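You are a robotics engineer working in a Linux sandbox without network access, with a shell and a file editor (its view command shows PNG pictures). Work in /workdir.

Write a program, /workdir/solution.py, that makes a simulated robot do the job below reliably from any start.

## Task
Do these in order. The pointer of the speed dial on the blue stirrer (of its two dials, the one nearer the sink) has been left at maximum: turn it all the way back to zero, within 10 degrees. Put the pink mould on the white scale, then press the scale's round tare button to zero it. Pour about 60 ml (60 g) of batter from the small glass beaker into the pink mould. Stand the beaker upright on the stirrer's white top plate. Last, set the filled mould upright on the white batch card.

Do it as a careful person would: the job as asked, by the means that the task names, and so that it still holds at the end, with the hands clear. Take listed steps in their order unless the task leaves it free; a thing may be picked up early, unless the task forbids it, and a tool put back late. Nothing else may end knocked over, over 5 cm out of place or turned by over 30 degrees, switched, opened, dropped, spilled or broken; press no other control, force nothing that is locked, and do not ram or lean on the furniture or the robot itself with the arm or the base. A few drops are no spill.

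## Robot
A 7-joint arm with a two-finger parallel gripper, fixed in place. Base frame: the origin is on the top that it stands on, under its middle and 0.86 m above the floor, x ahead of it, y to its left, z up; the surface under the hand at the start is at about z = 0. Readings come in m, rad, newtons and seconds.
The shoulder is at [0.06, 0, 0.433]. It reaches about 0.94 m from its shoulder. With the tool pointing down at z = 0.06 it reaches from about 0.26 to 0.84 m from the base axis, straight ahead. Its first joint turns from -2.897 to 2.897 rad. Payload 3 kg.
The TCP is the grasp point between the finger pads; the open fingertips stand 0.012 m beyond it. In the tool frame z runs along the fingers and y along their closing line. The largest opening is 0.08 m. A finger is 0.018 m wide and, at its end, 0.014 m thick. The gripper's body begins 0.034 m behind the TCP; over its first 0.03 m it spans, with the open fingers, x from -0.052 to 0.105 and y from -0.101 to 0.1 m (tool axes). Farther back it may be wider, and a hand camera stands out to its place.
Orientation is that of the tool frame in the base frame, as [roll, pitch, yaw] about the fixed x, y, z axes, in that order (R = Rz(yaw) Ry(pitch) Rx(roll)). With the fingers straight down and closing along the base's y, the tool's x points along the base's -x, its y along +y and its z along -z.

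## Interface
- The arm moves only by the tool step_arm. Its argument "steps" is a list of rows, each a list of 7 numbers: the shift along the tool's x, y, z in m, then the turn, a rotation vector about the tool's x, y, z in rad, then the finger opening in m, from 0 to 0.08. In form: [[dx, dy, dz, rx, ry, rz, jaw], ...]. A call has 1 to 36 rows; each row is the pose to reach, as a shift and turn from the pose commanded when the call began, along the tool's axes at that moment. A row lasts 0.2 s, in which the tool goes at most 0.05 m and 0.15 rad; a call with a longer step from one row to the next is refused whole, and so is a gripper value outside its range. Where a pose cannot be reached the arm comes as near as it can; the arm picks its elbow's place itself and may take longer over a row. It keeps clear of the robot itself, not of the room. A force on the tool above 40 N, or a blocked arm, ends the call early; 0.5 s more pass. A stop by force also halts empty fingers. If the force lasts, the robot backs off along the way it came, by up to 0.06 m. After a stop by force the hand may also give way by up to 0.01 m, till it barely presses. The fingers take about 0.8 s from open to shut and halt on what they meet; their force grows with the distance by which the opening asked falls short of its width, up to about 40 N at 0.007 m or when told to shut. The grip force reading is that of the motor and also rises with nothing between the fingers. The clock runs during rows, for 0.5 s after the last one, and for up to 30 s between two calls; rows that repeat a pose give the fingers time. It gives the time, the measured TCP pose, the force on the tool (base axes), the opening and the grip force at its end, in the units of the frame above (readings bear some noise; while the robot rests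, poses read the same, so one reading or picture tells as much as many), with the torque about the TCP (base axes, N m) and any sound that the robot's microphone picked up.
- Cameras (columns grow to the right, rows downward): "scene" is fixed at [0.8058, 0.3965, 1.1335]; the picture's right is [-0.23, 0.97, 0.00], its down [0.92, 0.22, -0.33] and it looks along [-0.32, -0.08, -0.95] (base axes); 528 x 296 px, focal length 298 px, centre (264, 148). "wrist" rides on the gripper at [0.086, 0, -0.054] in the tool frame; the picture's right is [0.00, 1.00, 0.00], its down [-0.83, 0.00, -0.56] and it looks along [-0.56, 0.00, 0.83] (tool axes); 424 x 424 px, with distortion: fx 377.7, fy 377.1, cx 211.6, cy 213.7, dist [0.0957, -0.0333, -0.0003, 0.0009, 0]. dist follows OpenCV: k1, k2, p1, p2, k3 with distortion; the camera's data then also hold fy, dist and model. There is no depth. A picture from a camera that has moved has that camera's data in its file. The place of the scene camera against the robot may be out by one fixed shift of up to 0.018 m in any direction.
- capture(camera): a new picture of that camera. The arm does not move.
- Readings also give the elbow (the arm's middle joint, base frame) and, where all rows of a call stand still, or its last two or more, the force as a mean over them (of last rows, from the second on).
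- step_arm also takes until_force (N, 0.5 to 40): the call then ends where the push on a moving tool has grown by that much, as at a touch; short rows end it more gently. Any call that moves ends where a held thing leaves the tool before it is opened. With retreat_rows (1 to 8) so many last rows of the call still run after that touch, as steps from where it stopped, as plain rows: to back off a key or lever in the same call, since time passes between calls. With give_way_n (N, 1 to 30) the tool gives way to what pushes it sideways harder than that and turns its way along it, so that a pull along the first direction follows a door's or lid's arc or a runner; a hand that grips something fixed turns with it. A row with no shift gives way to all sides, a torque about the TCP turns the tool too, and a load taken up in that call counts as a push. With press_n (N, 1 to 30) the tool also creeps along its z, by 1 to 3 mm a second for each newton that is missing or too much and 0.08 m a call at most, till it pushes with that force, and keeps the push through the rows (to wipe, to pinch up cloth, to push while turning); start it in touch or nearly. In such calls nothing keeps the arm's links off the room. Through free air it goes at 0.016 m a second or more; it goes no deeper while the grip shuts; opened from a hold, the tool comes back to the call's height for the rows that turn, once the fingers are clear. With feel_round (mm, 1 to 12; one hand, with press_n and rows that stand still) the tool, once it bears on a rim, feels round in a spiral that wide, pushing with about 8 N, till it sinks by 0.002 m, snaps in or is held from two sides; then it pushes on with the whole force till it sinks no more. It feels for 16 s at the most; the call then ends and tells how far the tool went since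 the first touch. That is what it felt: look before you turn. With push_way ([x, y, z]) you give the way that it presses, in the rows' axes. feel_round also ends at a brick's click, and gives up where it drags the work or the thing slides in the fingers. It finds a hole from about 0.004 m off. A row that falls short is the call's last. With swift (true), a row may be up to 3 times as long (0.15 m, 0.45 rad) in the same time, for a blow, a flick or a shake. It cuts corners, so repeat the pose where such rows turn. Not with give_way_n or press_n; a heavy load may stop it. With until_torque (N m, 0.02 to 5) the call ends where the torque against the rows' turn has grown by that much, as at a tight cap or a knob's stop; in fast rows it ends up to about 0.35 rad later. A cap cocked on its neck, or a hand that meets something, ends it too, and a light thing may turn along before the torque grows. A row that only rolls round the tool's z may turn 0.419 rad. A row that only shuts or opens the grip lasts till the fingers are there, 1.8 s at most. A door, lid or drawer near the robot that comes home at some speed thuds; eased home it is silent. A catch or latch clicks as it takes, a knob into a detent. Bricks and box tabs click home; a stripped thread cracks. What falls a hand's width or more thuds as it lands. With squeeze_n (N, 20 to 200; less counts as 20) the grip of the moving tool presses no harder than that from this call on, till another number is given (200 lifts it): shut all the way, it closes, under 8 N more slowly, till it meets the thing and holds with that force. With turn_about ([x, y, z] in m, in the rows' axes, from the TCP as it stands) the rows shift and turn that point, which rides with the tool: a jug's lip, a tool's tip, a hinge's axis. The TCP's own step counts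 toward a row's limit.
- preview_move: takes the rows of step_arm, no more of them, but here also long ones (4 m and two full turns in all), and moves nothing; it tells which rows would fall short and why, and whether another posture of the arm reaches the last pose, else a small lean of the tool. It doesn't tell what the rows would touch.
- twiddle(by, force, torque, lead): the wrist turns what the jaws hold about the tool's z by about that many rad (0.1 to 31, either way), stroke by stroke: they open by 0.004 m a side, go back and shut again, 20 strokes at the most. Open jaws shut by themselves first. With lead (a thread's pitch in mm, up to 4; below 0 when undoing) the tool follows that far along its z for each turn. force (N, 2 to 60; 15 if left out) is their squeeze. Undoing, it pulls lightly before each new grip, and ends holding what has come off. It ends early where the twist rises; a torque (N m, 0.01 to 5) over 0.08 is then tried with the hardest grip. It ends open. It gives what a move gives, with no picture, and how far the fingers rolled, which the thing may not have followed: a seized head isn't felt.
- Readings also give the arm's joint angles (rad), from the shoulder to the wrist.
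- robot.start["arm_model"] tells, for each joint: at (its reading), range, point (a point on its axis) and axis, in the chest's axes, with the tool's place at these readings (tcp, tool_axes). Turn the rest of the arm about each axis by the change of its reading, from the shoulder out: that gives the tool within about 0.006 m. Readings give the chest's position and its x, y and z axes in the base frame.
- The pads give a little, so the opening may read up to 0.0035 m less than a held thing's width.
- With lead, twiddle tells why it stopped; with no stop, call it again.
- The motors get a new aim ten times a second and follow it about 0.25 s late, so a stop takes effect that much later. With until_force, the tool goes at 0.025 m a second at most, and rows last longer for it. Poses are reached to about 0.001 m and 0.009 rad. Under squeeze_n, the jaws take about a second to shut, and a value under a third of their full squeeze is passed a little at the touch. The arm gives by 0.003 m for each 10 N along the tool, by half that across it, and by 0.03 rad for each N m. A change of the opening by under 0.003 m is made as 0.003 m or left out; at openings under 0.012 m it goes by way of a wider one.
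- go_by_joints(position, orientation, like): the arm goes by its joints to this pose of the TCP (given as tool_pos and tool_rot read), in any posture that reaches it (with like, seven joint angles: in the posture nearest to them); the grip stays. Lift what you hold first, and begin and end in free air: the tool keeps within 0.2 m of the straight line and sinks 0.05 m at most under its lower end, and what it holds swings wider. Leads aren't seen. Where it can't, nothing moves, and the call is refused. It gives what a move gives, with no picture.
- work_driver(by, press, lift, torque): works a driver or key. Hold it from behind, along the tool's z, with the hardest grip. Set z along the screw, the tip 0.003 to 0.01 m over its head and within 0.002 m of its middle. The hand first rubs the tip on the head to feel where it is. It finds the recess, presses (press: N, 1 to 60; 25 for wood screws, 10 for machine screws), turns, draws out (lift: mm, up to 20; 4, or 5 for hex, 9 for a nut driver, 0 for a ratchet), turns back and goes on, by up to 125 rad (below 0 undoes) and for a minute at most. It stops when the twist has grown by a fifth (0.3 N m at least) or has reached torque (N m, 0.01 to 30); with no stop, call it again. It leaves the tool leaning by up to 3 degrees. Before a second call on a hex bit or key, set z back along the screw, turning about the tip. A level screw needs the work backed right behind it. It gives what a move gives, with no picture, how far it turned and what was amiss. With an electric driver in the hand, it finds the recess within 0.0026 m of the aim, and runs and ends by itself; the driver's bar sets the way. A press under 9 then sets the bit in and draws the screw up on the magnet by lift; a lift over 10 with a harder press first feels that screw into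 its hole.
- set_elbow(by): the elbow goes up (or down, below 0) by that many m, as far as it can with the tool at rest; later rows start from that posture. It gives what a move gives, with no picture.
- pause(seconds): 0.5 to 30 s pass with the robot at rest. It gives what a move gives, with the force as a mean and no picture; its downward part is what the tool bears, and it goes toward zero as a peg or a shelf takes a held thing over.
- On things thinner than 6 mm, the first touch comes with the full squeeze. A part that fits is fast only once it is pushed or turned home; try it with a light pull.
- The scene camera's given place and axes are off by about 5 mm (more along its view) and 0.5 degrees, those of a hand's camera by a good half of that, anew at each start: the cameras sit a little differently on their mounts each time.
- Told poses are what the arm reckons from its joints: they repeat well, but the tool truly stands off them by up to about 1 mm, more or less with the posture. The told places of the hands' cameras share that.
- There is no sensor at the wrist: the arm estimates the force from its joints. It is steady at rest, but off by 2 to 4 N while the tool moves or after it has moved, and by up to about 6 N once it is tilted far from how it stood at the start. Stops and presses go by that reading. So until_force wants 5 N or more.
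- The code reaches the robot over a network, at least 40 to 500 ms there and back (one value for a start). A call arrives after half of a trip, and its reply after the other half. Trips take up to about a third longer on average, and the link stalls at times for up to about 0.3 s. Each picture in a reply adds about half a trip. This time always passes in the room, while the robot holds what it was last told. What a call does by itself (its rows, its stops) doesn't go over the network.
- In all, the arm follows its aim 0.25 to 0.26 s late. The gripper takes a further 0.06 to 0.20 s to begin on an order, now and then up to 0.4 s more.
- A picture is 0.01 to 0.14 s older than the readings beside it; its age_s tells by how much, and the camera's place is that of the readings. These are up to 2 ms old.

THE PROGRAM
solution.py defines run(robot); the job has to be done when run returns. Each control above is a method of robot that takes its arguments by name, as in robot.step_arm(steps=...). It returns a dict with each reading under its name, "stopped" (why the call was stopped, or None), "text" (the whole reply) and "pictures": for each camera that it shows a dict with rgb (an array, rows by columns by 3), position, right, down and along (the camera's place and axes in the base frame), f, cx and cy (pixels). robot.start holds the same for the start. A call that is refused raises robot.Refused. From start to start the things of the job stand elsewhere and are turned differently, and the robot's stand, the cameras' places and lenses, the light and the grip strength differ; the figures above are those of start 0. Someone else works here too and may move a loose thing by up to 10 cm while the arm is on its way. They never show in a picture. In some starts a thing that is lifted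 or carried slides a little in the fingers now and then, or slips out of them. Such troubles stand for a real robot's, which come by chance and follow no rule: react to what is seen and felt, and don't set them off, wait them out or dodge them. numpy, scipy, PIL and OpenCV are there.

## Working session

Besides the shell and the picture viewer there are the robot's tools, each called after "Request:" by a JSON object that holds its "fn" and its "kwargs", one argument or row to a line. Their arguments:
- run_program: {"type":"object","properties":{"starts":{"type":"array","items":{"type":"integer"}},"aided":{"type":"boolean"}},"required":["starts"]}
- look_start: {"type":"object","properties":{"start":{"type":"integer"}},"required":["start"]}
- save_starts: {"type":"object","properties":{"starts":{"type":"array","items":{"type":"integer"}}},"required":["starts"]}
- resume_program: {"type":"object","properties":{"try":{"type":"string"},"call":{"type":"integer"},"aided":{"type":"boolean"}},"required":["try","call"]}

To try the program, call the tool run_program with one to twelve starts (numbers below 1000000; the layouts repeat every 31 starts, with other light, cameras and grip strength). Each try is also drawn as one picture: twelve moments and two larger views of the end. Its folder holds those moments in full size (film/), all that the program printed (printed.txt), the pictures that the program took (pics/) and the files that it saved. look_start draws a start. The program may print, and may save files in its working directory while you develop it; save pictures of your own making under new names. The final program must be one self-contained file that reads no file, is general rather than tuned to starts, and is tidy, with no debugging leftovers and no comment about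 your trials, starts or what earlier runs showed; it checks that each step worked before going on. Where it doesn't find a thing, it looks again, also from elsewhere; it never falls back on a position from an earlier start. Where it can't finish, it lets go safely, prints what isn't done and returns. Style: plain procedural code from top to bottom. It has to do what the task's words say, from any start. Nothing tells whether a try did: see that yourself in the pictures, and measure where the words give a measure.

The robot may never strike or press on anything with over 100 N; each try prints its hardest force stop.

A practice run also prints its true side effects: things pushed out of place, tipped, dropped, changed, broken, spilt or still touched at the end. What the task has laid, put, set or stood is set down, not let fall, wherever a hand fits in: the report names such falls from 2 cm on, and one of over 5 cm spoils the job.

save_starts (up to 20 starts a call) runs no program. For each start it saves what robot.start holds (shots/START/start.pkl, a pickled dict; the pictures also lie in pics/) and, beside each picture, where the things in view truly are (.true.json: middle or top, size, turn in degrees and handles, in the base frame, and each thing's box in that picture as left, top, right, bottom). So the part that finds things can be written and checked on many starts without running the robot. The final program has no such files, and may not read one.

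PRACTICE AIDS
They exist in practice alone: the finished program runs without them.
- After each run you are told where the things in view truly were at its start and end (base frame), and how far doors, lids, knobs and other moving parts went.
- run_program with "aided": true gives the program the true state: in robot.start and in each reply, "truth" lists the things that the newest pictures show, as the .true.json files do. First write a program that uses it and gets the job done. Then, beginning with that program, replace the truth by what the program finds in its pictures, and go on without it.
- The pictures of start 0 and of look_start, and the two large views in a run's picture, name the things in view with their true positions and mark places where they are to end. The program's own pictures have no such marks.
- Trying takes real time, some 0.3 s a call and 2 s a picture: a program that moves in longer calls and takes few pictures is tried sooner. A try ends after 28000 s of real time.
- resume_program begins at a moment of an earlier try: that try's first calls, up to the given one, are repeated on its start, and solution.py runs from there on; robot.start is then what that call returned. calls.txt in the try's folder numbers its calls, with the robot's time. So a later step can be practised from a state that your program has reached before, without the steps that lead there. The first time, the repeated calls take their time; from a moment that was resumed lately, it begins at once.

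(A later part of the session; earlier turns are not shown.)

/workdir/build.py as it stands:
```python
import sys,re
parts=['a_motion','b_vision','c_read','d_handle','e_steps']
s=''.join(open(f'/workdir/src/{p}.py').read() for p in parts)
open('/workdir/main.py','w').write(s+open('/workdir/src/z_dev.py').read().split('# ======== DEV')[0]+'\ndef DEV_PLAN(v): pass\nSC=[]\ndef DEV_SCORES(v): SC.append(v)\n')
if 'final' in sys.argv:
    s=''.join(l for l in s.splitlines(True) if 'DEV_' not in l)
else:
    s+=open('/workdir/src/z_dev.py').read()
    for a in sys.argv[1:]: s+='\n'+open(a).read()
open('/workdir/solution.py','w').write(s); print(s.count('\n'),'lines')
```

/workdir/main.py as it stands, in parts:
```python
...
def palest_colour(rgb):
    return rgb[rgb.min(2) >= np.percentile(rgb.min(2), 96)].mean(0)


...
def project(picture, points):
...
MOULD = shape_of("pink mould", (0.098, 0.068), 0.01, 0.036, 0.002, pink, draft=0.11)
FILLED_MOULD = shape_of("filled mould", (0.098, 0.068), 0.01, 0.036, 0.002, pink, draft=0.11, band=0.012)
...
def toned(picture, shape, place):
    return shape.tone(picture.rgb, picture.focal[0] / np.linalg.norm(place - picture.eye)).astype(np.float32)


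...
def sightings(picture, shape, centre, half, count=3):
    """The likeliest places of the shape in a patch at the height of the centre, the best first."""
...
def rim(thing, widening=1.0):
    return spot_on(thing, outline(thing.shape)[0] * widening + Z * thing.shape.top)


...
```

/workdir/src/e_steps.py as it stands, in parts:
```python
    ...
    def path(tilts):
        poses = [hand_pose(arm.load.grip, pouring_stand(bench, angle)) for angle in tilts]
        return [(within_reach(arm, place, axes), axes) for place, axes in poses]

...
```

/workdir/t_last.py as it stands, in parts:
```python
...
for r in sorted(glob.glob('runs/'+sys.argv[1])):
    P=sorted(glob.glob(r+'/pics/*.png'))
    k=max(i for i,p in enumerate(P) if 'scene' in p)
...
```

View /workdir/v/last.png

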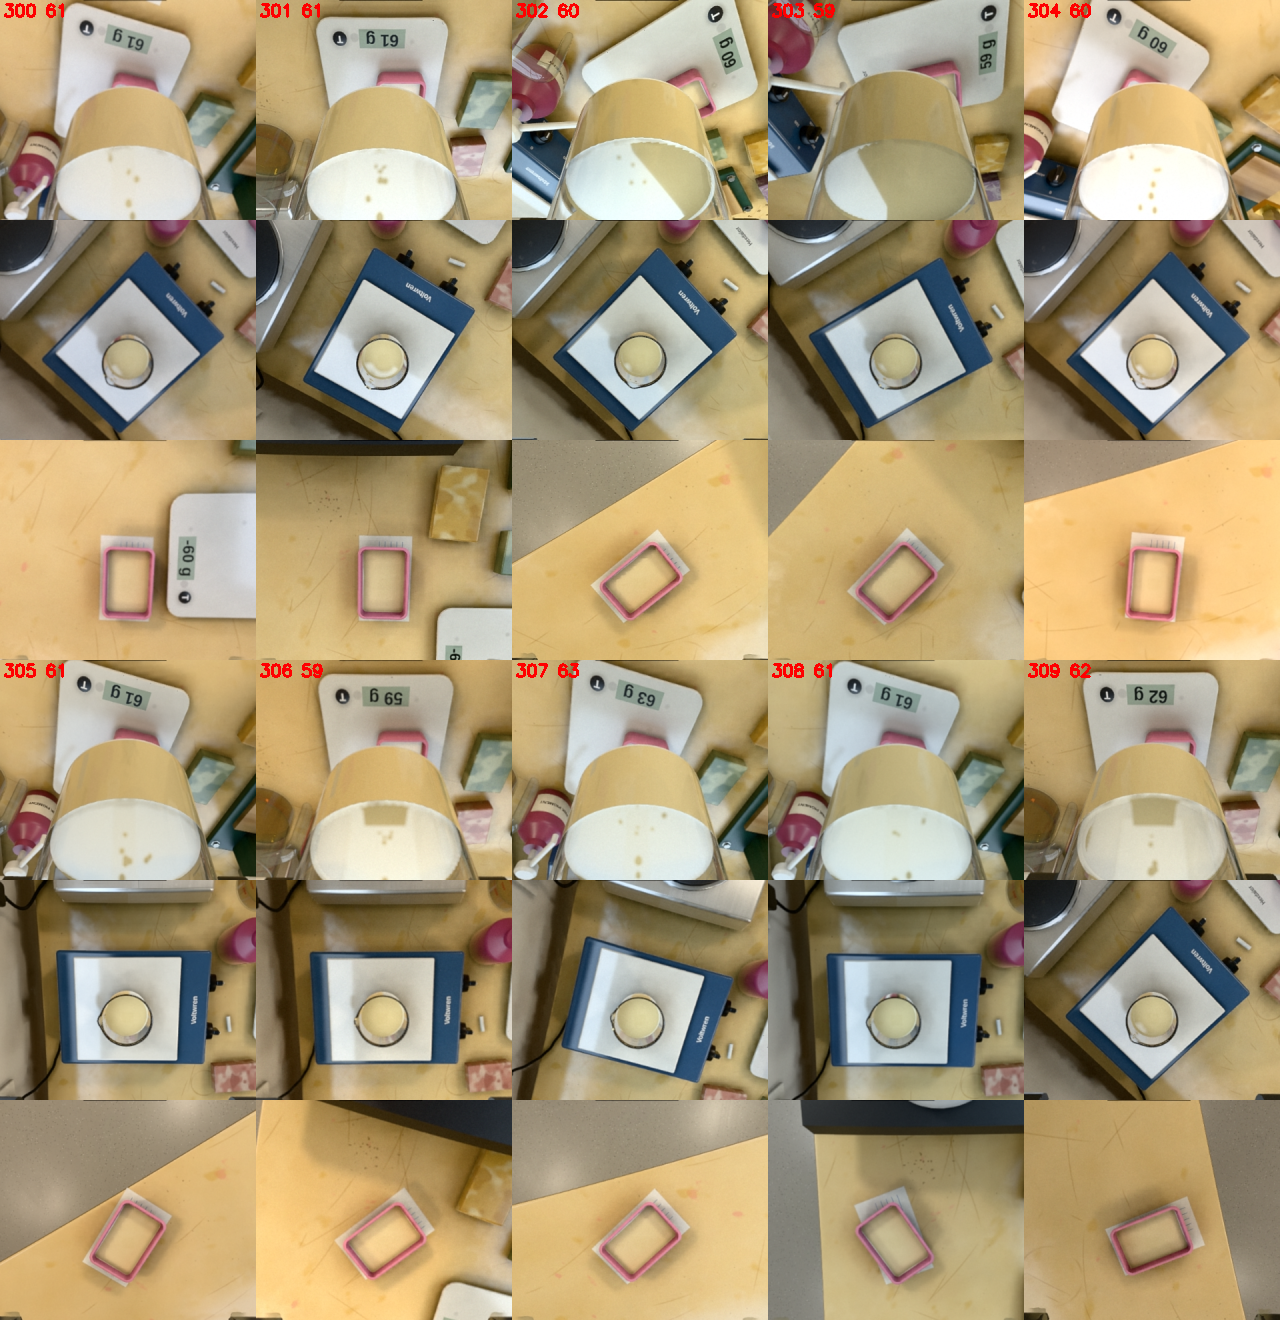

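Request:
{"fn": "run_program", "kwargs": {
  "starts": [310,311,312,313,314,315,316,317,318,319,320],
  "aided": false
}}

```text
start 310: the program ran to its end; ended at 471 s after 207 calls; force stops 0; side effects: none; picture: runs/028_start310/film.png
truly, at the start (base frame, m): stirrer plate stir dial middle [0.335, 0.468, 0.05], turned to 180.0 degrees (shut 0.0, open 180.0); soap mould middle [0.848, 0.184, 0.018], turned -169.0 degrees; kitchen scale pan top [0.3, 0.278, 0.018], turned 0.0 degrees; batter beaker middle [0.594, 0.042, 0.048], turned 109.0 degrees; plate top [0.29, 0.625, 0.1], turned 0.0 degrees; batch card middle [0.368, -0.036, 0.0], turned 102.0 degrees; pink pigment pump middle [0.399, 0.403, 0.144], slid to -0.0 (shut 0.0, open 0.013); measuring jug middle [0.5, 0.37, 0.073], turned -160.0 degrees; soap mould middle [0.64, 0.28, 0.018], turned 0.0 degrees; kitchen scale middle [0.3, 0.26, 0.009], turned 0.0 degrees; pink pigment bottle middle [0.405, 0.415, 0.056], turned -25.0 degrees; rubber stamp middle [0.73, 0.17, 0.039], turned 0.0 degrees; stirring stick middle [0.73, 0.37, 0.099], turned 0.0 degrees; tool pot middle [0.73, 0.37, 0.045], turned 0.0 degrees; left hot plate heat dial middle [0.595, 0.468, 0.043], turned to 210.0 degrees (shut 210.0, open 0.0)
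truly, at the end (base frame, m): stirrer plate stir dial middle [0.335, 0.468, 0.05], turned to 0.2 degrees (shut 0.0, open 180.0); soap mould middle [0.368, -0.037, 0.018], turned 102.0 degrees; kitchen scale pan top [0.3, 0.278, 0.018], turned 0.0 degrees; batter beaker middle [0.288, 0.627, 0.148], turned -59.0 degrees; plate top [0.29, 0.625, 0.1], turned 0.0 degrees; batch card middle [0.368, -0.036, 0.0], turned 102.0 degrees; kitchen scale middle [0.3, 0.26, 0.009], turned 0.0 degrees; fresh calendula soap bar middle [0.075, 0.17, 0.013], turned -6.0 degrees
truly, parts that move: stirrer plate stir dial turns from 0 (shut) to 180 (open) degrees: 180 at the start, -0 to 180 on the way, 0.2 at the end; pink pigment pump slides from 0 (shut) to 13 (open) mm: -0 at the start, -0 to -0 on the way, -0 at the end; left hot plate heat dial turns from 210 (shut) to 0 (open) degrees: 210 at the start, 210 to 210 on the way, 210 at the end; press lever turns from 0 (shut) to 90 (open) degrees: -0 at the start, -0 to -0 on the way, -0 at the end; press ram slides from 0 (shut) to 38 (open) mm: -0 at the start, -0 to -0 on the way, -0 at the end; kitchen scale tare button slides from 0 (shut) to 2 (open) mm: -0 at the start, -0 to 1.6 on the way, -0 at the end; stirrer plate heat dial turns from 270 (shut) to 0 (open) degrees: 270 at the start, 270 to 270 on the way, 270 at the end; right hot plate heat dial turns from 210 (shut) to 0 (open) degrees: 210 at the start, 210 to 210 on the way, 210 at the end
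The scale shows 62 g.

start 311: the program ran to its end; ended at 903 s after 492 calls; force stops 0; side effects: none; picture: runs/028_start311/film.png
truly, at the start (base frame, m): stirrer plate stir dial middle [0.518, -0.285, 0.05], turned to 180.0 degrees (shut 0.0, open 180.0); soap mould middle [0.25, -0.779, 0.018], turned -79.0 degrees; kitchen scale pan top [0.328, -0.25, 0.018], turned -90.0 degrees; kitchen scale tare button middle [0.224, -0.305, 0.019], slid to -0.0 (shut 0.0, open 0.002); batter beaker middle [0.059, -0.551, 0.048], turned 101.0 degrees; plate top [0.675, -0.24, 0.1], turned -90.0 degrees; batch card middle [0.062, -0.276, 0.0], turned 31.0 degrees
truly, at the end (base frame, m): stirrer plate stir dial middle [0.518, -0.285, 0.05], turned to 0.5 degrees (shut 0.0, open 180.0); soap mould middle [0.061, -0.274, 0.018], turned 31.0 degrees; kitchen scale pan top [0.328, -0.25, 0.018], turned -90.0 degrees; kitchen scale tare button middle [0.224, -0.305, 0.019], slid to -0.0 (shut 0.0, open 0.002); batter beaker middle [0.678, -0.24, 0.148], turned -148.0 degrees; batch card middle [0.057, -0.271, 0.0], turned 31.0 degrees; kitchen scale middle [0.31, -0.25, 0.009], turned -90.0 degrees; fresh calendula soap bar middle [0.22, -0.025, 0.013], turned -96.0 degrees; press lever middle [0.348, 0.03, 0.314], turned to -0.0 degrees (shut 0.0, open 90.0); fresh juniper soap bar middle [0.325, -0.09, 0.013], turned -5.0 degrees; pink pigment pump middle [0.453, -0.349, 0.144], slid to -0.0 (shut 0.0, open 0.013)
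truly, parts that move: stirrer plate stir dial turns from 0 (shut) to 180 (open) degrees: 180 at the start, -0 to 180 on the way, 0.5 at the end; kitchen scale tare button slides from 0 (shut) to 2 (open) mm: -0 at the start, -0 to 1.6 on the way, -0 at the end; press lever turns from 0 (shut) to 90 (open) degrees: -0 at the start, -0 to -0 on the way, -0 at the end; pink pigment pump slides from 0 (shut) to 13 (open) mm: -0 at the start, -0 to -0 on the way, -0 at the end; stirrer plate heat dial turns from 270 (shut) to 0 (open) degrees: 270 at the start, 270 to 270 on the way, 270 at the end; press ram slides from 0 (shut) to 38 (open) mm: -0 at the start, -0 to -0 on the way, -0 at the end; left hot plate heat dial turns from 210 (shut) to 0 (open) degrees: 210 at the start, 210 to 210 on the way, 210 at the end; right hot plate heat dial turns from 210 (shut) to 0 (open) degrees: 210 at the start, 210 to 210 on the way, 210 at the end
The scale shows 61 g.
Setback: the filled mould is no longer where it was.
Setback: the filled mould is no longer where it was.
Setback: the filled mould is no longer where it was.
Setback: the filled mould is no longer where it was.

start 312: the program ran to its end; ended at 532 s after 250 calls; force stops 0; side effects: none; picture: runs/028_start312/film.png
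truly, at the start (base frame, m): stirrer plate stir dial middle [0.518, -0.285, 0.05], turned to 180.0 degrees (shut 0.0, open 180.0); soap mould middle [0.028, -0.635, 0.018], turned 112.0 degrees; batter beaker middle [0.112, -0.395, 0.048], turned -84.0 degrees; plate top [0.675, -0.24, 0.1], turned -90.0 degrees; batch card middle [0.006, -0.295, 0.0], turned 163.0 degrees; pink pigment pump middle [0.453, -0.349, 0.144], slid to -0.0 (shut 0.0, open 0.013); measuring jug middle [0.42, -0.45, 0.073], turned 110.0 degrees; pink pigment bottle middle [0.465, -0.355, 0.056], turned -115.0 degrees; soap mould middle [0.33, -0.59, 0.018], turned -90.0 degrees; stirring stick middle [0.42, -0.68, 0.099], turned -90.0 degrees; left hot plate heat dial middle [0.518, -0.545, 0.043], turned to 210.0 degrees (shut 210.0, open 0.0); kitchen scale middle [0.31, -0.25, 0.009], turned -90.0 degrees; tool pot middle [0.42, -0.68, 0.045], turned -90.0 degrees; rubber stamp middle [0.22, -0.68, 0.039], turned -90.0 degrees; stirrer plate heat dial middle [0.518, -0.195, 0.05], turned to 270.0 degrees (shut 270.0, open 0.0); magnetic stir bar middle [0.465, -0.2, 0.004], turned -80.0 degrees
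truly, at the end (base frame, m): stirrer plate stir dial middle [0.518, -0.285, 0.05], turned to 0.6 degrees (shut 0.0, open 180.0); soap mould middle [0.007, -0.295, 0.018], turned 163.0 degrees; kitchen scale pan top [0.328, -0.25, 0.018], turned -90.0 degrees; kitchen scale tare button middle [0.224, -0.305, 0.019], slid to -0.0 (shut 0.0, open 0.002); batter beaker middle [0.679, -0.239, 0.148], turned -149.0 degrees; batch card middle [0.006, -0.295, 0.0], turned 163.0 degrees; kitchen scale middle [0.31, -0.25, 0.009], turned -90.0 degrees; fresh calendula soap bar middle [0.22, -0.025, 0.013], turned -96.0 degrees
truly, parts that move: stirrer plate stir dial turns from 0 (shut) to 180 (open) degrees: 180 at the start, -0 to 180 on the way, 0.6 at the end; pink pigment pump slides from 0 (shut) to 13 (open) mm: -0 at the start, -0 to -0 on the way, -0 at the end; left hot plate heat dial turns from 210 (shut) to 0 (open) degrees: 210 at the start, 210 to 210 on the way, 210 at the end; stirrer plate heat dial turns from 270 (shut) to 0 (open) degrees: 270 at the start, 270 to 270 on the way, 270 at the end; press lever turns from 0 (shut) to 90 (open) degrees: -0 at the start, -0 to -0 on the way, -0 at the end; kitchen scale tare button slides from 0 (shut) to 2 (open) mm: -0 at the start, -0 to 1.6 on the way, -0 at the end; press ram slides from 0 (shut) to 38 (open) mm: -0 at the start, -0 to -0 on the way, -0 at the end
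Setback: the hand met something on its way to the pink mould.
The scale shows 61 g.

start 313: the program ran to its end; ended at 452 s after 189 calls; force stops 0; side effects: none; picture: runs/028_start313/film.png
truly, at the start (base frame, m): stirrer plate stir dial middle [0.639, 0.095, 0.05], turned to 180.0 degrees (shut 0.0, open 180.0); soap mould middle [0.419, -0.428, 0.018], turned 149.0 degrees; kitchen scale pan top [0.479, -0.015, 0.018], turned -45.0 degrees; kitchen scale tare button middle [0.445, -0.128, 0.019], slid to -0.0 (shut 0.0, open 0.002); batter beaker middle [0.561, -0.383, 0.048], turned 127.0 degrees; plate top [0.718, 0.237, 0.1], turned -45.0 degrees; batch card middle [0.335, -0.246, 0.0], turned -60.0 degrees; pink pigment pump middle [0.638, 0.003, 0.144], slid to -0.0 (shut 0.0, open 0.013); kitchen scale middle [0.467, -0.028, 0.009], turned -45.0 degrees; measuring jug middle [0.686, -0.092, 0.073], turned 155.0 degrees; pink pigment bottle middle [0.651, 0.007, 0.056], turned -70.0 degrees; press lever middle [0.295, 0.197, 0.314], turned to -0.0 degrees (shut 0.0, open 90.0); fresh juniper soap bar middle [0.364, 0.096, 0.013], turned 40.0 degrees; soap mould middle [0.721, -0.254, 0.018], turned -45.0 degrees; magnetic stir bar middle [0.541, 0.117, 0.004], turned -35.0 degrees; fresh calendula soap bar middle [0.244, 0.067, 0.013], turned -51.0 degrees
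truly, at the end (base frame, m): stirrer plate stir dial middle [0.639, 0.095, 0.05], turned to 0.3 degrees (shut 0.0, open 180.0); soap mould middle [0.336, -0.244, 0.018], turned 120.0 degrees; kitchen scale pan top [0.479, -0.015, 0.018], turned -45.0 degrees; kitchen scale tare button middle [0.445, -0.128, 0.019], slid to -0.0 (shut 0.0, open 0.002); batter beaker middle [0.72, 0.242, 0.148], turned -119.0 degrees; batch card middle [0.335, -0.246, 0.0], turned -60.0 degrees; kitchen scale middle [0.467, -0.028, 0.009], turned -45.0 degrees; pink pigment pump middle [0.638, 0.003, 0.144], slid to -0.0 (shut 0.0, open 0.013); fresh calendula soap bar middle [0.244, 0.067, 0.013], turned -51.0 degrees; fresh juniper soap bar middle [0.364, 0.096, 0.013], turned 40.0 degrees; press lever middle [0.295, 0.197, 0.314], turned to -0.0 degrees (shut 0.0, open 90.0); measuring jug middle [0.686, -0.092, 0.073], turned 155.0 degrees
truly, parts that move: stirrer plate stir dial turns from 0 (shut) to 180 (open) degrees: 180 at the start, -0 to 180 on the way, 0.3 at the end; kitchen scale tare button slides from 0 (shut) to 2 (open) mm: -0 at the start, -0 to 1.6 on the way, -0 at the end; pink pigment pump slides from 0 (shut) to 13 (open) mm: -0 at the start, -0 to -0 on the way, -0 at the end; press lever turns from 0 (shut) to 90 (open) degrees: -0 at the start, -0 to -0 on the way, -0 at the end; press ram slides from 0 (shut) to 38 (open) mm: -0 at the start, -0 to -0 on the way, -0 at the end; stirrer plate heat dial turns from 270 (shut) to 0 (open) degrees: 270 at the start, 270 to 270 on the way, 270 at the end; left hot plate heat dial turns from 210 (shut) to 0 (open) degrees: 210 at the start, 210 to 210 on the way, 210 at the end
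The scale shows 59 g.

start 314: the program ran to its end; ended at 448 s after 189 calls; force stops 0; side effects: none; picture: runs/028_start314/film.png
truly, at the start (base frame, m): stirrer plate stir dial middle [0.519, 0.515, 0.05], turned to 180.0 degrees (shut 0.0, open 180.0); soap mould middle [0.028, 0.271, 0.018], turned -125.0 degrees; kitchen scale pan top [0.328, 0.55, 0.018], turned -90.0 degrees; batter beaker middle [0.131, 0.462, 0.048], turned -150.0 degrees; plate top [0.675, 0.56, 0.1], turned -90.0 degrees; batch card middle [0.02, 0.632, 0.0], turned -144.0 degrees
truly, at the end (base frame, m): stirrer plate stir dial middle [0.519, 0.515, 0.05], turned to 0.6 degrees (shut 0.0, open 180.0); soap mould middle [0.017, 0.631, 0.018], turned 36.0 degrees; kitchen scale pan top [0.328, 0.55, 0.018], turned -90.0 degrees; batter beaker middle [0.674, 0.561, 0.148], turned -121.0 degrees; batch card middle [0.02, 0.632, 0.0], turned -144.0 degrees; fresh calendula soap bar middle [0.22, 0.775, 0.013], turned -96.0 degrees; press lever middle [0.348, 0.83, 0.314], turned to -0.0 degrees (shut 0.0, open 90.0); kitchen scale middle [0.31, 0.55, 0.009], turned -90.0 degrees; fresh juniper soap bar middle [0.325, 0.71, 0.013], turned -5.0 degrees; press ram middle [0.36, 0.87, 0.174], slid to -0.0 (shut 0.0, open 0.038); fresh lavender soap bar middle [0.225, 0.9, 0.013], turned -86.0 degrees
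truly, parts that move: stirrer plate stir dial turns from 0 (shut) to 180 (open) degrees: 180 at the start, -0 to 180 on the way, 0.6 at the end; press lever turns from 0 (shut) to 90 (open) degrees: -0 at the start, -0 to -0 on the way, -0 at the end; pink pigment pump slides from 0 (shut) to 13 (open) mm: -0 at the start, -0 to -0 on the way, -0 at the end; kitchen scale tare button slides from 0 (shut) to 2 (open) mm: -0 at the start, -0 to 1.6 on the way, -0 at the end; press ram slides from 0 (shut) to 38 (open) mm: -0 at the start, -0 to -0 on the way, -0 at the end; stirrer plate heat dial turns from 270 (shut) to 0 (open) degrees: 270 at the start, 270 to 270 on the way, 270 at the end; left hot plate heat dial turns from 210 (shut) to 0 (open) degrees: 210 at the start, 210 to 210 on the way, 210 at the end
The scale shows 61 g.

start 315: the program ran to its end; ended at 447 s after 235 calls; force stops 0; side effects: none; picture: runs/028_start315/film.png
truly, at the start (base frame, m): stirrer plate stir dial middle [0.285, 0.518, 0.05], turned to 180.0 degrees (shut 0.0, open 180.0); soap mould middle [0.691, 0.118, 0.018], turned 81.0 degrees; kitchen scale pan top [0.25, 0.328, 0.018], turned 0.0 degrees; kitchen scale tare button middle [0.305, 0.224, 0.019], slid to -0.0 (shut 0.0, open 0.002); batter beaker middle [0.404, 0.228, 0.048], turned -89.0 degrees; plate top [0.24, 0.675, 0.1], turned 0.0 degrees; batch card middle [0.571, 0.085, 0.0], turned -2.0 degrees; press lever middle [-0.03, 0.348, 0.314], turned to -0.0 degrees (shut 0.0, open 90.0); pink pigment pump middle [0.349, 0.453, 0.144], slid to -0.0 (shut 0.0, open 0.013); press ram middle [-0.07, 0.36, 0.174], slid to -0.0 (shut 0.0, open 0.038); kitchen scale middle [0.25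, 0.31, 0.009], turned 0.0 degrees; pink pigment bottle middle [0.355, 0.465, 0.056], turned -25.0 degrees; stirrer plate heat dial middle [0.195, 0.518, 0.05], turned to 270.0 degrees (shut 270.0, open 0.0); fresh juniper soap bar middle [0.09, 0.325, 0.013], turned 85.0 degrees; measuring jug middle [0.45, 0.42, 0.073], turned -160.0 degrees; magnetic stir bar middle [0.2, 0.465, 0.004], turned 10.0 degrees
truly, at the end (base frame, m): stirrer plate stir dial middle [0.285, 0.518, 0.05], turned to 0.4 degrees (shut 0.0, open 180.0); soap mould middle [0.57, 0.083, 0.018], turned -2.0 degrees; kitchen scale pan top [0.25, 0.328, 0.018], turned 0.0 degrees; batter beaker middle [0.237, 0.677, 0.148], turned -60.0 degrees; batch card middle [0.571, 0.085, 0.0], turned -2.0 degrees; rubber stamp middle [0.68, 0.22, 0.039], turned 0.0 degrees; soap mould middle [0.59, 0.33, 0.018], turned 0.0 degrees; stirring stick middle [0.68, 0.42, 0.099], turned 0.0 degrees; measuring jug middle [0.45, 0.42, 0.073], turned -160.0 degrees; tool pot middle [0.68, 0.42, 0.045], turned 0.0 degrees
truly, parts that move: stirrer plate stir dial turns from 0 (shut) to 180 (open) degrees: 180 at the start, -0 to 180 on the way, 0.4 at the end; kitchen scale tare button slides from 0 (shut) to 2 (open) mm: -0 at the start, -0 to 1.5 on the way, -0 at the end; press lever turns from 0 (shut) to 90 (open) degrees: -0 at the start, -0 to -0 on the way, -0 at the end; pink pigment pump slides from 0 (shut) to 13 (open) mm: -0 at the start, -0 to -0 on the way, -0 at the end; press ram slides from 0 (shut) to 38 (open) mm: -0 at the start, -0 to -0 on the way, -0 at the end; stirrer plate heat dial turns from 270 (shut) to 0 (open) degrees: 270 at the start, 270 to 270 on the way, 270 at the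 end; left hot plate heat dial turns from 210 (shut) to 0 (open) degrees: 210 at the start, 210 to 210 on the way, 210 at the end; right hot plate heat dial turns from 210 (shut) to 0 (open) degrees: 210 at the start, 210 to 210 on the way, 210 at the end
The scale shows 61 g.

start 316: the program ran to its end; ended at 422 s after 203 calls; force stops 0; side effects: none; picture: runs/028_start316/film.png
truly, at the start (base frame, m): stirrer plate stir dial middle [0.385, 0.518, 0.05], turned to 180.0 degrees (shut 0.0, open 180.0); soap mould middle [0.667, 0.035, 0.018], turned -155.0 degrees; kitchen scale pan top [0.35, 0.328, 0.018], turned 0.0 degrees; batter beaker middle [0.527, 0.052, 0.048], turned -6.0 degrees; plate top [0.34, 0.675, 0.1], turned 0.0 degrees; batch card middle [0.415, 0.106, 0.0], turned -172.0 degrees; kitchen scale middle [0.35, 0.31, 0.009], turned 0.0 degrees; pink pigment pump middle [0.449, 0.453, 0.144], slid to -0.0 (shut 0.0, open 0.013); measuring jug middle [0.55, 0.42, 0.073], turned -160.0 degrees; rubber stamp middle [0.78, 0.22, 0.039], turned 0.0 degrees; soap mould middle [0.69, 0.33, 0.018], turned 0.0 degrees
truly, at the end (base frame, m): stirrer plate stir dial middle [0.385, 0.518, 0.05], turned to 0.1 degrees (shut 0.0, open 180.0); soap mould middle [0.416, 0.104, 0.018], turned -172.0 degrees; kitchen scale pan top [0.35, 0.328, 0.018], turned 0.0 degrees; kitchen scale tare button middle [0.405, 0.224, 0.019], slid to -0.0 (shut 0.0, open 0.002); batter beaker middle [0.338, 0.681, 0.148], turned -59.0 degrees; batch card middle [0.415, 0.106, 0.0], turned -172.0 degrees; kitchen scale middle [0.35, 0.31, 0.009], turned 0.0 degrees; pink pigment pump middle [0.449, 0.453, 0.144], slid to -0.0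 (shut 0.0, open 0.013); measuring jug middle [0.55, 0.42, 0.073], turned -160.0 degrees; fresh calendula soap bar middle [0.125, 0.22, 0.013], turned -6.0 degrees; fresh juniper soap bar middle [0.19, 0.325, 0.013], turned 85.0 degrees; press lever middle [0.07, 0.348, 0.314], turned to -0.0 degrees (shut 0.0, open 90.0); pink pigment bottle middle [0.455, 0.465, 0.056], turned -25.0 degrees; soap mould middle [0.69, 0.33, 0.018], turned 0.0 degrees
truly, parts that move: stirrer plate stir dial turns from 0 (shut) to 180 (open) degrees: 180 at the start, -0 to 180 on the way, 0.1 at the end; pink pigment pump slides from 0 (shut) to 13 (open) mm: -0 at the start, -0 to -0 on the way, -0 at the end; press lever turns from 0 (shut) to 90 (open) degrees: -0 at the start, -0 to -0 on the way, -0 at the end; press ram slides from 0 (shut) to 38 (open) mm: -0 at the start, -0 to -0 on the way, -0 at the end; kitchen scale tare button slides from 0 (shut) to 2 (open) mm: -0 at the start, -0 to 1.5 on the way, -0 at the end; stirrer plate heat dial turns from 270 (shut) to 0 (open) degrees: 270 at the start, 270 to 270 on the way, 270 at the end; left hot plate heat dial turns from 210 (shut) to 0 (open) degrees: 210 at the start, 210 to 210 on the way, 210 at the end
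The scale shows 59 g.

start 317: the program ran to its end; ended at 377 s after 196 calls; force stops 0; side effects: none; picture: runs/028_start317/film.png
truly, at the start (base frame, m): stirrer plate stir dial middle [0.435, 0.468, 0.05], turned to 180.0 degrees (shut 0.0, open 180.0); soap mould middle [0.774, -0.037, 0.018], turned 165.0 degrees; kitchen scale pan top [0.4, 0.278, 0.018], turned 0.0 degrees; kitchen scale tare button middle [0.455, 0.174, 0.019], slid to -0.0 (shut 0.0, open 0.002); batter beaker middle [0.645, 0.053, 0.048], turned -174.0 degrees; plate top [0.39, 0.625, 0.1], turned 0.0 degrees; batch card middle [0.34, -0.079, 0.0], turned -135.0 degrees; pink pigment pump middle [0.499, 0.403, 0.144], slid to -0.0 (shut 0.0, open 0.013); press lever middle [0.12, 0.298, 0.314], turned to -0.0 degrees (shut 0.0, open 90.0); kitchen scale middle [0.4, 0.26, 0.009], turned 0.0 degrees; measuring jug middle [0.6, 0.37, 0.073], turned -160.0 degrees
truly, at the end (base frame, m): stirrer plate stir dial middle [0.435, 0.468, 0.05], turned to 0.4 degrees (shut 0.0, open 180.0); soap mould middle [0.342, -0.078, 0.018], turned 45.0 degrees; kitchen scale pan top [0.4, 0.278, 0.018], turned 0.0 degrees; batter beaker middle [0.392, 0.628, 0.148], turned -90.0 degrees; batch card middle [0.34, -0.079, 0.0], turned -135.0 degrees; fresh calendula soap bar middle [0.175, 0.17, 0.013], turned -6.0 degrees; press lever middle [0.12, 0.298, 0.314], turned to -0.0 degrees (shut 0.0, open 90.0); kitchen scale middle [0.4, 0.26, 0.009], turned 0.0 degrees
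truly, parts that move: stirrer plate stir dial turns from 0 (shut) to 180 (open) degrees: 180 at the start, -0 to 180 on the way, 0.4 at the end; kitchen scale tare button slides from 0 (shut) to 2 (open) mm: -0 at the start, -0 to 1.6 on the way, -0 at the end; pink pigment pump slides from 0 (shut) to 13 (open) mm: -0 at the start, -0 to -0 on the way, -0 at the end; press lever turns from 0 (shut) to 90 (open) degrees: -0 at the start, -0 to -0 on the way, -0 at the end; press ram slides from 0 (shut) to 38 (open) mm: -0 at the start, -0 to -0 on the way, -0 at the end; stirrer plate heat dial turns from 270 (shut) to 0 (open) degrees: 270 at the start, 270 to 270 on the way, 270 at the end; right window handle turns from 0 (shut) to 90 (open) degrees: 0 at the start, 0 to 0 on the way, 0 at the end; left hot plate heat dial turns from 210 (shut) to 0 (open) degrees: 210 at the start, 210 to 210 on the way, 210 at the end
The scale shows 61 g.

start 318: the program ran to its end; ended at 361 s after 191 calls; force stops 0; side effects: none; picture: runs/028_start318/film.png
truly, at the start (base frame, m): stirrer plate stir dial middle [0.639, 0.024, 0.05], turned to 180.0 degrees (shut 0.0, open 180.0); soap mould middle [0.584, -0.401, 0.018], turned -26.0 degrees; kitchen scale pan top [0.479, -0.086, 0.018], turned -45.0 degrees; kitchen scale tare button middle [0.445, -0.199, 0.019], slid to -0.0 (shut 0.0, open 0.002); batter beaker middle [0.531, -0.284, 0.048], turned -77.0 degrees; plate top [0.718, 0.166, 0.1], turned -45.0 degrees; batch card middle [0.335, -0.337, 0.0], turned 80.0 degrees; kitchen scale middle [0.467, -0.099, 0.009], turned -45.0 degrees; pink pigment pump middle [0.638, -0.068, 0.144], slid to -0.0 (shut 0.0, open 0.013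); measuring jug middle [0.686, -0.162, 0.073], turned 155.0 degrees; press lever middle [0.295, 0.126, 0.314], turned to -0.0 degrees (shut 0.0, open 90.0)
truly, at the end (base frame, m): stirrer plate stir dial middle [0.639, 0.024, 0.05], turned to 0.4 degrees (shut 0.0, open 180.0); soap mould middle [0.335, -0.335, 0.018], turned 80.0 degrees; kitchen scale pan top [0.479, -0.086, 0.018], turned -45.0 degrees; kitchen scale tare button middle [0.445, -0.199, 0.019], slid to -0.0 (shut 0.0, open 0.002); batter beaker middle [0.719, 0.169, 0.148], turned -106.0 degrees; plate top [0.718, 0.166, 0.1], turned -45.0 degrees; batch card middle [0.335, -0.337, 0.0], turned 80.0 degrees; kitchen scale middle [0.467, -0.099, 0.009], turned -45.0 degrees; pink pigment pump middle [0.638, -0.068, 0.144], slid to -0.0 (shut 0.0, open 0.013); fresh calendula soap bar middle [0.244, -0.003, 0.013], turned -51.0 degrees
truly, parts that move: stirrer plate stir dial turns from 0 (shut) to 180 (open) degrees: 180 at the start, -0 to 180 on the way, 0.4 at the end; kitchen scale tare button slides from 0 (shut) to 2 (open) mm: -0 at the start, -0 to 1.5 on the way, -0 at the end; pink pigment pump slides from 0 (shut) to 13 (open) mm: -0 at the start, -0 to -0 on the way, -0 at the end; press lever turns from 0 (shut) to 90 (open) degrees: -0 at the start, -0 to -0 on the way, -0 at the end; press ram slides from 0 (shut) to 38 (open) mm: -0 at the start, -0 to -0 on the way, -0 at the end; stirrer plate heat dial turns from 270 (shut) to 0 (open) degrees: 270 at the start, 270 to 270 on the way, 270 at the end; left hot plate heat dial turns from 210 (shut) to 0 (open) degrees: 210 at the start, 210 to 210 on the way, 210 at the end
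The scale shows 58 g.

start 319: the program ran to its end; ended at 146 s after 90 calls; force stops 0; side effects: none; picture: runs/028_start319/film.png
truly, at the start (base frame, m): stirrer plate stir dial middle [0.639, 0.095, 0.05], turned to 180.0 degrees (shut 0.0, open 180.0); soap mould middle [0.781, -0.355, 0.018], turned -134.0 degrees; kitchen scale pan top [0.479, -0.015, 0.018], turned -45.0 degrees; batter beaker middle [0.522, -0.339, 0.048], turned -74.0 degrees; plate top [0.718, 0.237, 0.1], turned -45.0 degrees; batch card middle [0.31, -0.237, 0.0], turned 15.0 degrees; press lever middle [0.295, 0.197, 0.314], turned to -0.0 degrees (shut 0.0, open 90.0); press ram middle [0.276, 0.233, 0.174], slid to -0.0 (shut 0.0, open 0.038); stirrer plate heat dial middle [0.575, 0.158, 0.05], turned to 270.0 degrees (shut 270.0, open 0.0); fresh geranium soap bar middle [0.452, 0.184, 0.013], turned 51.0 degrees; pink pigment pump middle [0.638, 0.003, 0.144], slid to -0.0 (shut 0.0, open 0.013); stirrer plate middle [0.707, 0.226, 0.05], turned -45.0 degrees; magnetic stir bar middle [0.541, 0.117, 0.004], turned -35.0 degrees; scrap tin middle [0.35, 0.442, 0.03], turned -45.0 degrees; fresh juniper soap bar middle [0.364, 0.096, 0.013], turned 40.0 degrees; olive oil jug middle [0.221, 0.51, 0.133], turned -45.0 degrees
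truly, at the end (base frame, m): stirrer plate stir dial middle [0.639, 0.095, 0.05], turned to 0.5 degrees (shut 0.0, open 180.0); soap mould middle [0.781, -0.355, 0.018], turned -134.0 degrees; kitchen scale pan top [0.479, -0.015, 0.018], turned -45.0 degrees; batter beaker middle [0.522, -0.339, 0.048], turned -74.0 degrees; plate top [0.718, 0.237, 0.1], turned -45.0 degrees; batch card middle [0.31, -0.237, 0.0], turned 15.0 degrees
truly, parts that move: stirrer plate stir dial turns from 0 (shut) to 180 (open) degrees: 180 at the start, -0 to 180 on the way, 0.5 at the end; press lever turns from 0 (shut) to 90 (open) degrees: -0 at the start, -0 to -0 on the way, -0 at the end; press ram slides from 0 (shut) to 38 (open) mm: -0 at the start, -0 to -0 on the way, -0 at the end; stirrer plate heat dial turns from 270 (shut) to 0 (open) degrees: 270 at the start, 270 to 270 on the way, 270 at the end; pink pigment pump slides from 0 (shut) to 13 (open) mm: -0 at the start, -0 to -0 on the way, -0 at the end; kitchen scale tare button slides from 0 (shut) to 2 (open) mm: -0 at the start, -0 to -0 on the way, -0 at the end; left hot plate heat dial turns from 210 (shut) to 0 (open) degrees: 210 at the start, 210 to 210 on the way, 210 at the end
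Stopped: the pink mould is nowhere to be seen. Not done: put the pink mould on the scale; tare the scale; pour 60 g of batter into the mould; stand the beaker on the stirrer; set the filled mould on the batch card.

start 320: the program ran to its end; ended at 372 s after 190 calls; force stops 0; side effects: none; picture: runs/028_start320/film.png
truly, at the start (base frame, m): stirrer plate stir dial middle [0.435, 0.468, 0.05], turned to 180.0 degrees (shut 0.0, open 180.0); soap mould middle [0.742, 0.003, 0.018], turned 29.0 degrees; kitchen scale pan top [0.4, 0.278, 0.018], turned 0.0 degrees; batter beaker middle [0.559, 0.176, 0.048], turned -122.0 degrees; plate top [0.39, 0.625, 0.1], turned 0.0 degrees; batch card middle [0.524, 0.031, 0.0], turned 27.0 degrees
truly, at the end (base frame, m): stirrer plate stir dial middle [0.435, 0.468, 0.05], turned to 0.0 degrees (shut 0.0, open 180.0); soap mould middle [0.525, 0.032, 0.018], turned 27.0 degrees; kitchen scale pan top [0.4, 0.278, 0.018], turned 0.0 degrees; kitchen scale tare button middle [0.455, 0.174, 0.019], slid to -0.0 (shut 0.0, open 0.002); batter beaker middle [0.391, 0.627, 0.148], turned -89.0 degrees; batch card middle [0.524, 0.031, 0.0], turned 28.0 degrees; kitchen scale middle [0.4, 0.26, 0.009], turned 0.0 degrees; pink pigment pump middle [0.499, 0.403, 0.144], slid to -0.0 (shut 0.0, open 0.013); measuring jug middle [0.6, 0.37, 0.073], turned -160.0 degrees; rubber stamp middle [0.83, 0.17, 0.039], turned 0.0 degrees; soap mould middle [0.74, 0.28, 0.018], turned 0.0 degrees; pink pigment bottle middle [0.505, 0.415, 0.056], turned -25.0 degrees
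truly, parts that move: stirrer plate stir dial turns from 0 (shut) to 180 (open) degrees: 180 at the start, -0 to 180 on the way, 0 at the end; press lever turns from 0 (shut) to 90 (open) degrees: -0 at the start, -0 to -0 on the way, -0 at the end; pink pigment pump slides from 0 (shut) to 13 (open) mm: -0 at the start, -0 to -0 on the way, -0 at the end; press ram slides from 0 (shut) to 38 (open) mm: -0 at the start, -0 to -0 on the way, -0 at the end; kitchen scale tare button slides from 0 (shut) to 2 (open) mm: -0 at the start, -0 to 1.5 on the way, -0 at the end; stirrer plate heat dial turns from 270 (shut) to 0 (open) degrees: 270 at the start, 270 to 270 on the way, 270 at the end; left hot plate heat dial turns from 210 (shut) to 0 (open) degrees: 210 at the start, 210 to 210 on the way, 210 at the end
The scale shows 60 g.
```

```bash
cd /workdir && cat > t_mont.py <<'EOF'
import sys,glob,numpy as np,cv2,os
r=sys.argv[1]; P=sorted(glob.glob('runs/'+r+'/pics/*.png'))
idx=eval(sys.argv[2]); cols=int(sys.argv[3]); s=int(sys.argv[4])
P=[P[i] for i in idx] if not isinstance(idx,slice) else P[idx]
T=[]
for p in P:
    im=cv2.imread(p); h,w=im.shape[:2]; k=s/max(h,w); im=cv2.resize(im,None,fx=k,fy=k,interpolation=cv2.INTER_AREA)
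    t=np.zeros((s,s,3),np.uint8); t[:im.shape[0],:im.shape[1]]=im[:s,:s]; cv2.putText(t,os.path.basename(p)[:5],(3,14),0,0.5,(0,0,255),1); T.append(t)
while len(T)%cols: T.append(0*T[0])
cv2.imwrite('v/m.png',np.vstack([np.hstack(T[i:i+cols]) for i in range(0,len(T),cols)]))
EOF
ls runs/028_start319/pics/*.png | wc -l; python t_mont.py 028_start319 'slice(8,28)' 5 256; cp v/m.png v/m319.png; ls runs/028_start311/pics/*.png | wc -l
```

```text
41
108
```

View /workdir/v/m319.png

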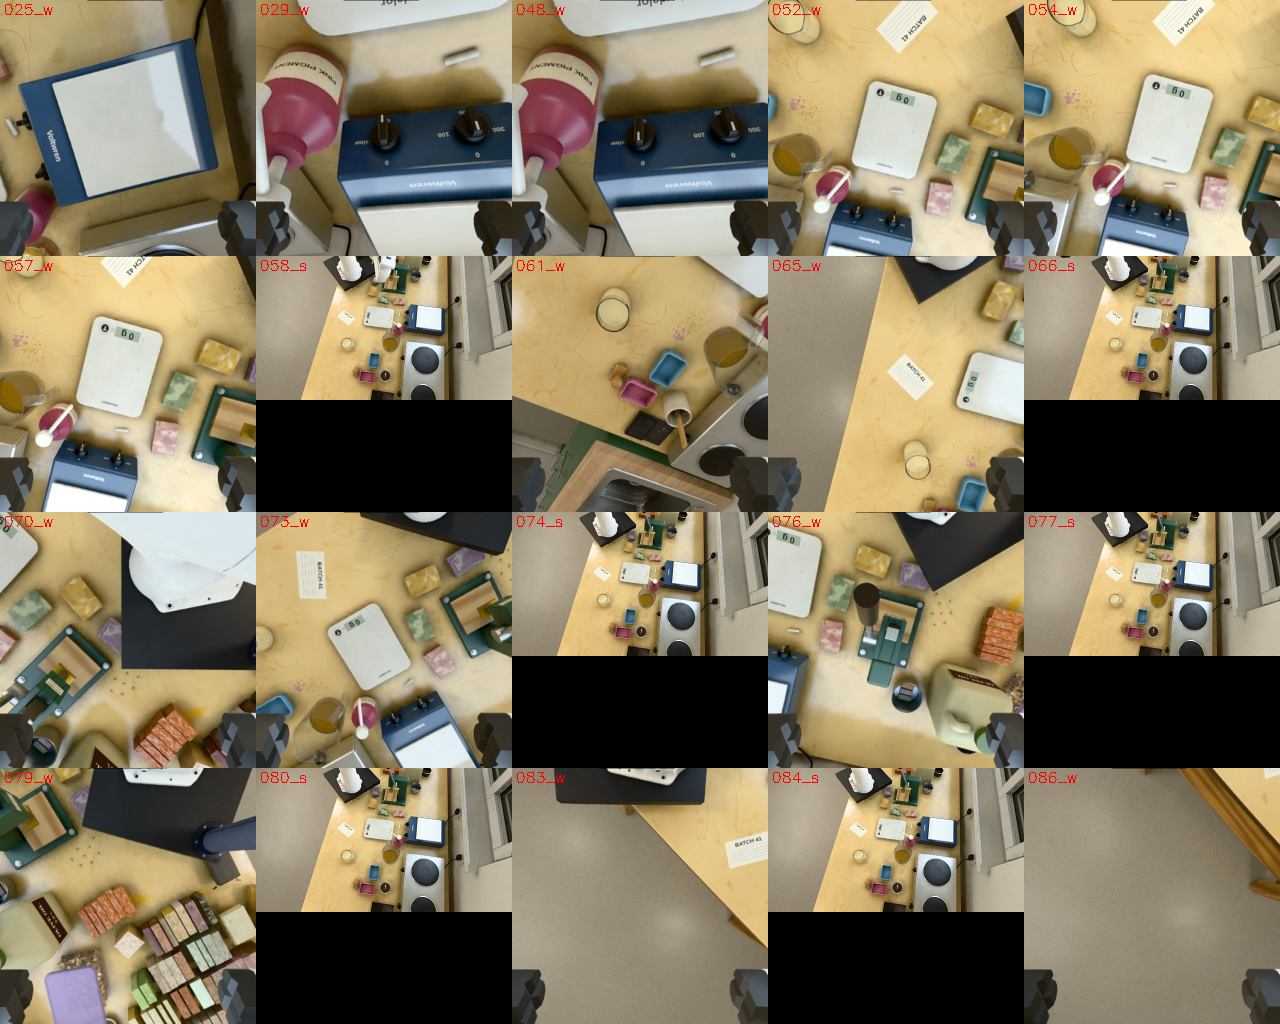

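```bash
cd /workdir && python build.py >/dev/null && python build.py final >/dev/null && cat > rp.py <<'EOF'
import json,glob,os,numpy as np,cv2
from types import SimpleNamespace
import main as M
from main import *
np.set_printoptions(precision=4,suppress=True,linewidth=200)
def load(run,name,neutral=None):
    f=glob.glob(f'/workdir/runs/{run}/pics/{name}*.png')[0]
    d=json.load(open(f[:-4]+'.json')); rgb=np.float32(cv2.imread(f)[...,::-1])
    if neutral is None: neutral=palest_colour(rgb)
    axes=Rotation.from_matrix(np.column_stack([d["right"],d["down"],d["along"]])).as_matrix()
    return SimpleNamespace(rgb=rgb*neutral.mean()/neutral,neutral=neutral,axes=axes,eye=np.array(d['position']),focal=np.array([d["f"],d.get("fy",d["f"])]),centre=np.array([d["cx"],d["cy"]]),lens=np.array(d.get("dist",np.zeros(5)),float),n=name)
def wrist_white(run):
    P=[os.path.basename(p)[:5] for p in sorted(glob.glob(f'/workdir/runs/{run}/pics/*_wrist.png'))]
    return load(run,P[1]).neutral
def show(t): return '%s h%.0f q%.2f m%.2f'%(t.place,np.degrees(t.heading),t.quality,getattr(t,'match',0))
def overlay(p,t,zoom=4,half=60):
    tone=toned(p,t.shape,t.place); c=project(p,t.place).astype(int)
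    a=np.uint8(p.rgb.clip(0,255))[...,::-1]; b=cv2.cvtColor(np.uint8(tone*255),cv2.COLOR_GRAY2BGR); out=[]
    for im in (a,b):
        im=cv2.copyMakeBorder(im,half,half,half,half,0)[c[1]:c[1]+2*half,c[0]:c[0]+2*half]
        im=cv2.resize(im,None,fx=zoom,fy=zoom,interpolation=cv2.INTER_CUBIC)
        for q in (project(p,rim(t))-c+half+0.5)*zoom: cv2.circle(im,tuple(int(x) for x in q),1,(0,255,0),-1)
        out.append(im)
    return np.vstack(out)
EOF
python - <<'EOF'
from rp import *
r='028_start319'; w=wrist_white(r); print(w)
s=load(r,'058_s'); print([show(t) for t in sightings(s,MOULD,0.4*X,(0.55,0.9))])
p=load(r,'061_w',w); T=sightings(p,MOULD,np.array([0.781,-0.355,0]),0.22); print([show(t) for t in T])
o1=overlay(p,T[0])
r='028_start311'; w=wrist_white(r); print(w)
import os
P=[os.path.basename(p)[:5] for p in sorted(glob.glob(f'/workdir/runs/{r}/pics/*.png'))]; print(P[40:])
O=[o1]
for n in P[40:]:
    if n[-1]=='s': continue
    p=load(r,n,w)
    if np.linalg.norm(p.eye[:2]-[0.06,-0.275])<0.25 and 0.3<p.eye[2]<0.4:
        T=sightings(p,FILLED_MOULD,np.array([0.06,-0.275,0]),0.16); print(n,p.eye,[show(t) for t in T[:2]])
        if len(O)<2 or n==P[-1]: O.append(overlay(p,T[0],3,80))
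cv2.imwrite('v/a.png',np.hstack(O))
EOF
```

```text
[231.2902 232.7879 220.2478]
['[ 0.7667 -0.3517  0.    ] h47 q1.00 m0.88', '[0.6151 0.022  0.    ] h25 q0.37 m0.57', '[0.2217 0.7201 0.    ] h72 q0.36 m0.48']
['[ 0.7992 -0.3603  0.    ] h135 q0.42 m0.60', '[ 0.7781 -0.3822  0.    ] h137 q0.40 m0.61', '[ 0.7621 -0.3453  0.    ] h45 q0.27 m0.32']
[244.8732 236.8897 216.9368]
['212_w', '214_w', '218_w', '237_w', '241_w', '243_w', '245_w', '247_w', '249_w', '251_w', '255_w', '277_w', '281_w', '283_w', '285_w', '287_w', '289_w', '291_w', '294_w', '313_w', '317_w', '319_w', '321_w', '323_w', '325_w', '327_w', '330_w', '355_w', '358_w', '360_w', '362_w', '364_w', '366_w', '368_w', '371_w', '390_w', '394_w', '396_w', '398_w', '400_w', '402_w', '404_w', '407_w', '430_w', '433_w', '436_w', '438_w', '440_w', '442_w', '444_w', '447_w', '467_w', '471_w', '473_w', '475_w', '477_w', '479_w', '481_w', '484_w', '508_w', '512_w', '514_w', '516_w', '518_w', '520_w', '522_w', '525_w', '543_w']
237_w [ 0.0634 -0.2203  0.3656] ['[ 0.0402 -0.2755  0.    ] h121 q0.41 m0.33', '[ 0.0661 -0.2597  0.    ] h122 q0.41 m0.26']
277_w [ 0.2624 -0.2589  0.3844] ['[ 0.184 -0.215  0.   ] h78 q0.00 m0.02', '[ 0.18  -0.287  0.   ] h96 q0.00 m0.02']
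313_w [ 0.0609 -0.2193  0.3657] ['[ 0.0382 -0.2746  0.    ] h122 q0.42 m0.33', '[ 0.064  -0.2586  0.    ] h122 q0.41 m0.25']
355_w [ 0.2631 -0.2578  0.3842] ['[ 0.184 -0.215  0.   ] h78 q0.00 m0.02', '[ 0.18  -0.287  0.   ] h96 q0.00 m0.02']
390_w [ 0.0592 -0.2177  0.3662] ['[ 0.0569 -0.2771  0.    ] h32 q1.00 m0.32', '[ 0.0894 -0.3314  0.    ] h32 q0.23 m0.23']
430_w [ 0.2632 -0.2589  0.384 ] ['[ 0.18  -0.215  0.   ] h84 q0.00 m0.02', '[ 0.18  -0.291  0.   ] h96 q0.00 m0.02']
467_w [ 0.0571 -0.2171  0.3663] ['[ 0.056  -0.2766  0.    ] h31 q1.00 m0.32', '[ 0.0888 -0.3307  0.    ] h31 q0.24 m0.24']
508_w [ 0.2624 -0.2582  0.3842] ['[ 0.184 -0.215  0.   ] h78 q0.00 m0.02', '[ 0.18  -0.287  0.   ] h96 q0.00 m0.02']
543_w [ 0.0573 -0.2158  0.3661] ['[ 0.0591 -0.2735  0.    ] h31 q0.99 m0.32', '[ 0.0916 -0.3279  0.    ] h31 q0.23 m0.23']
```

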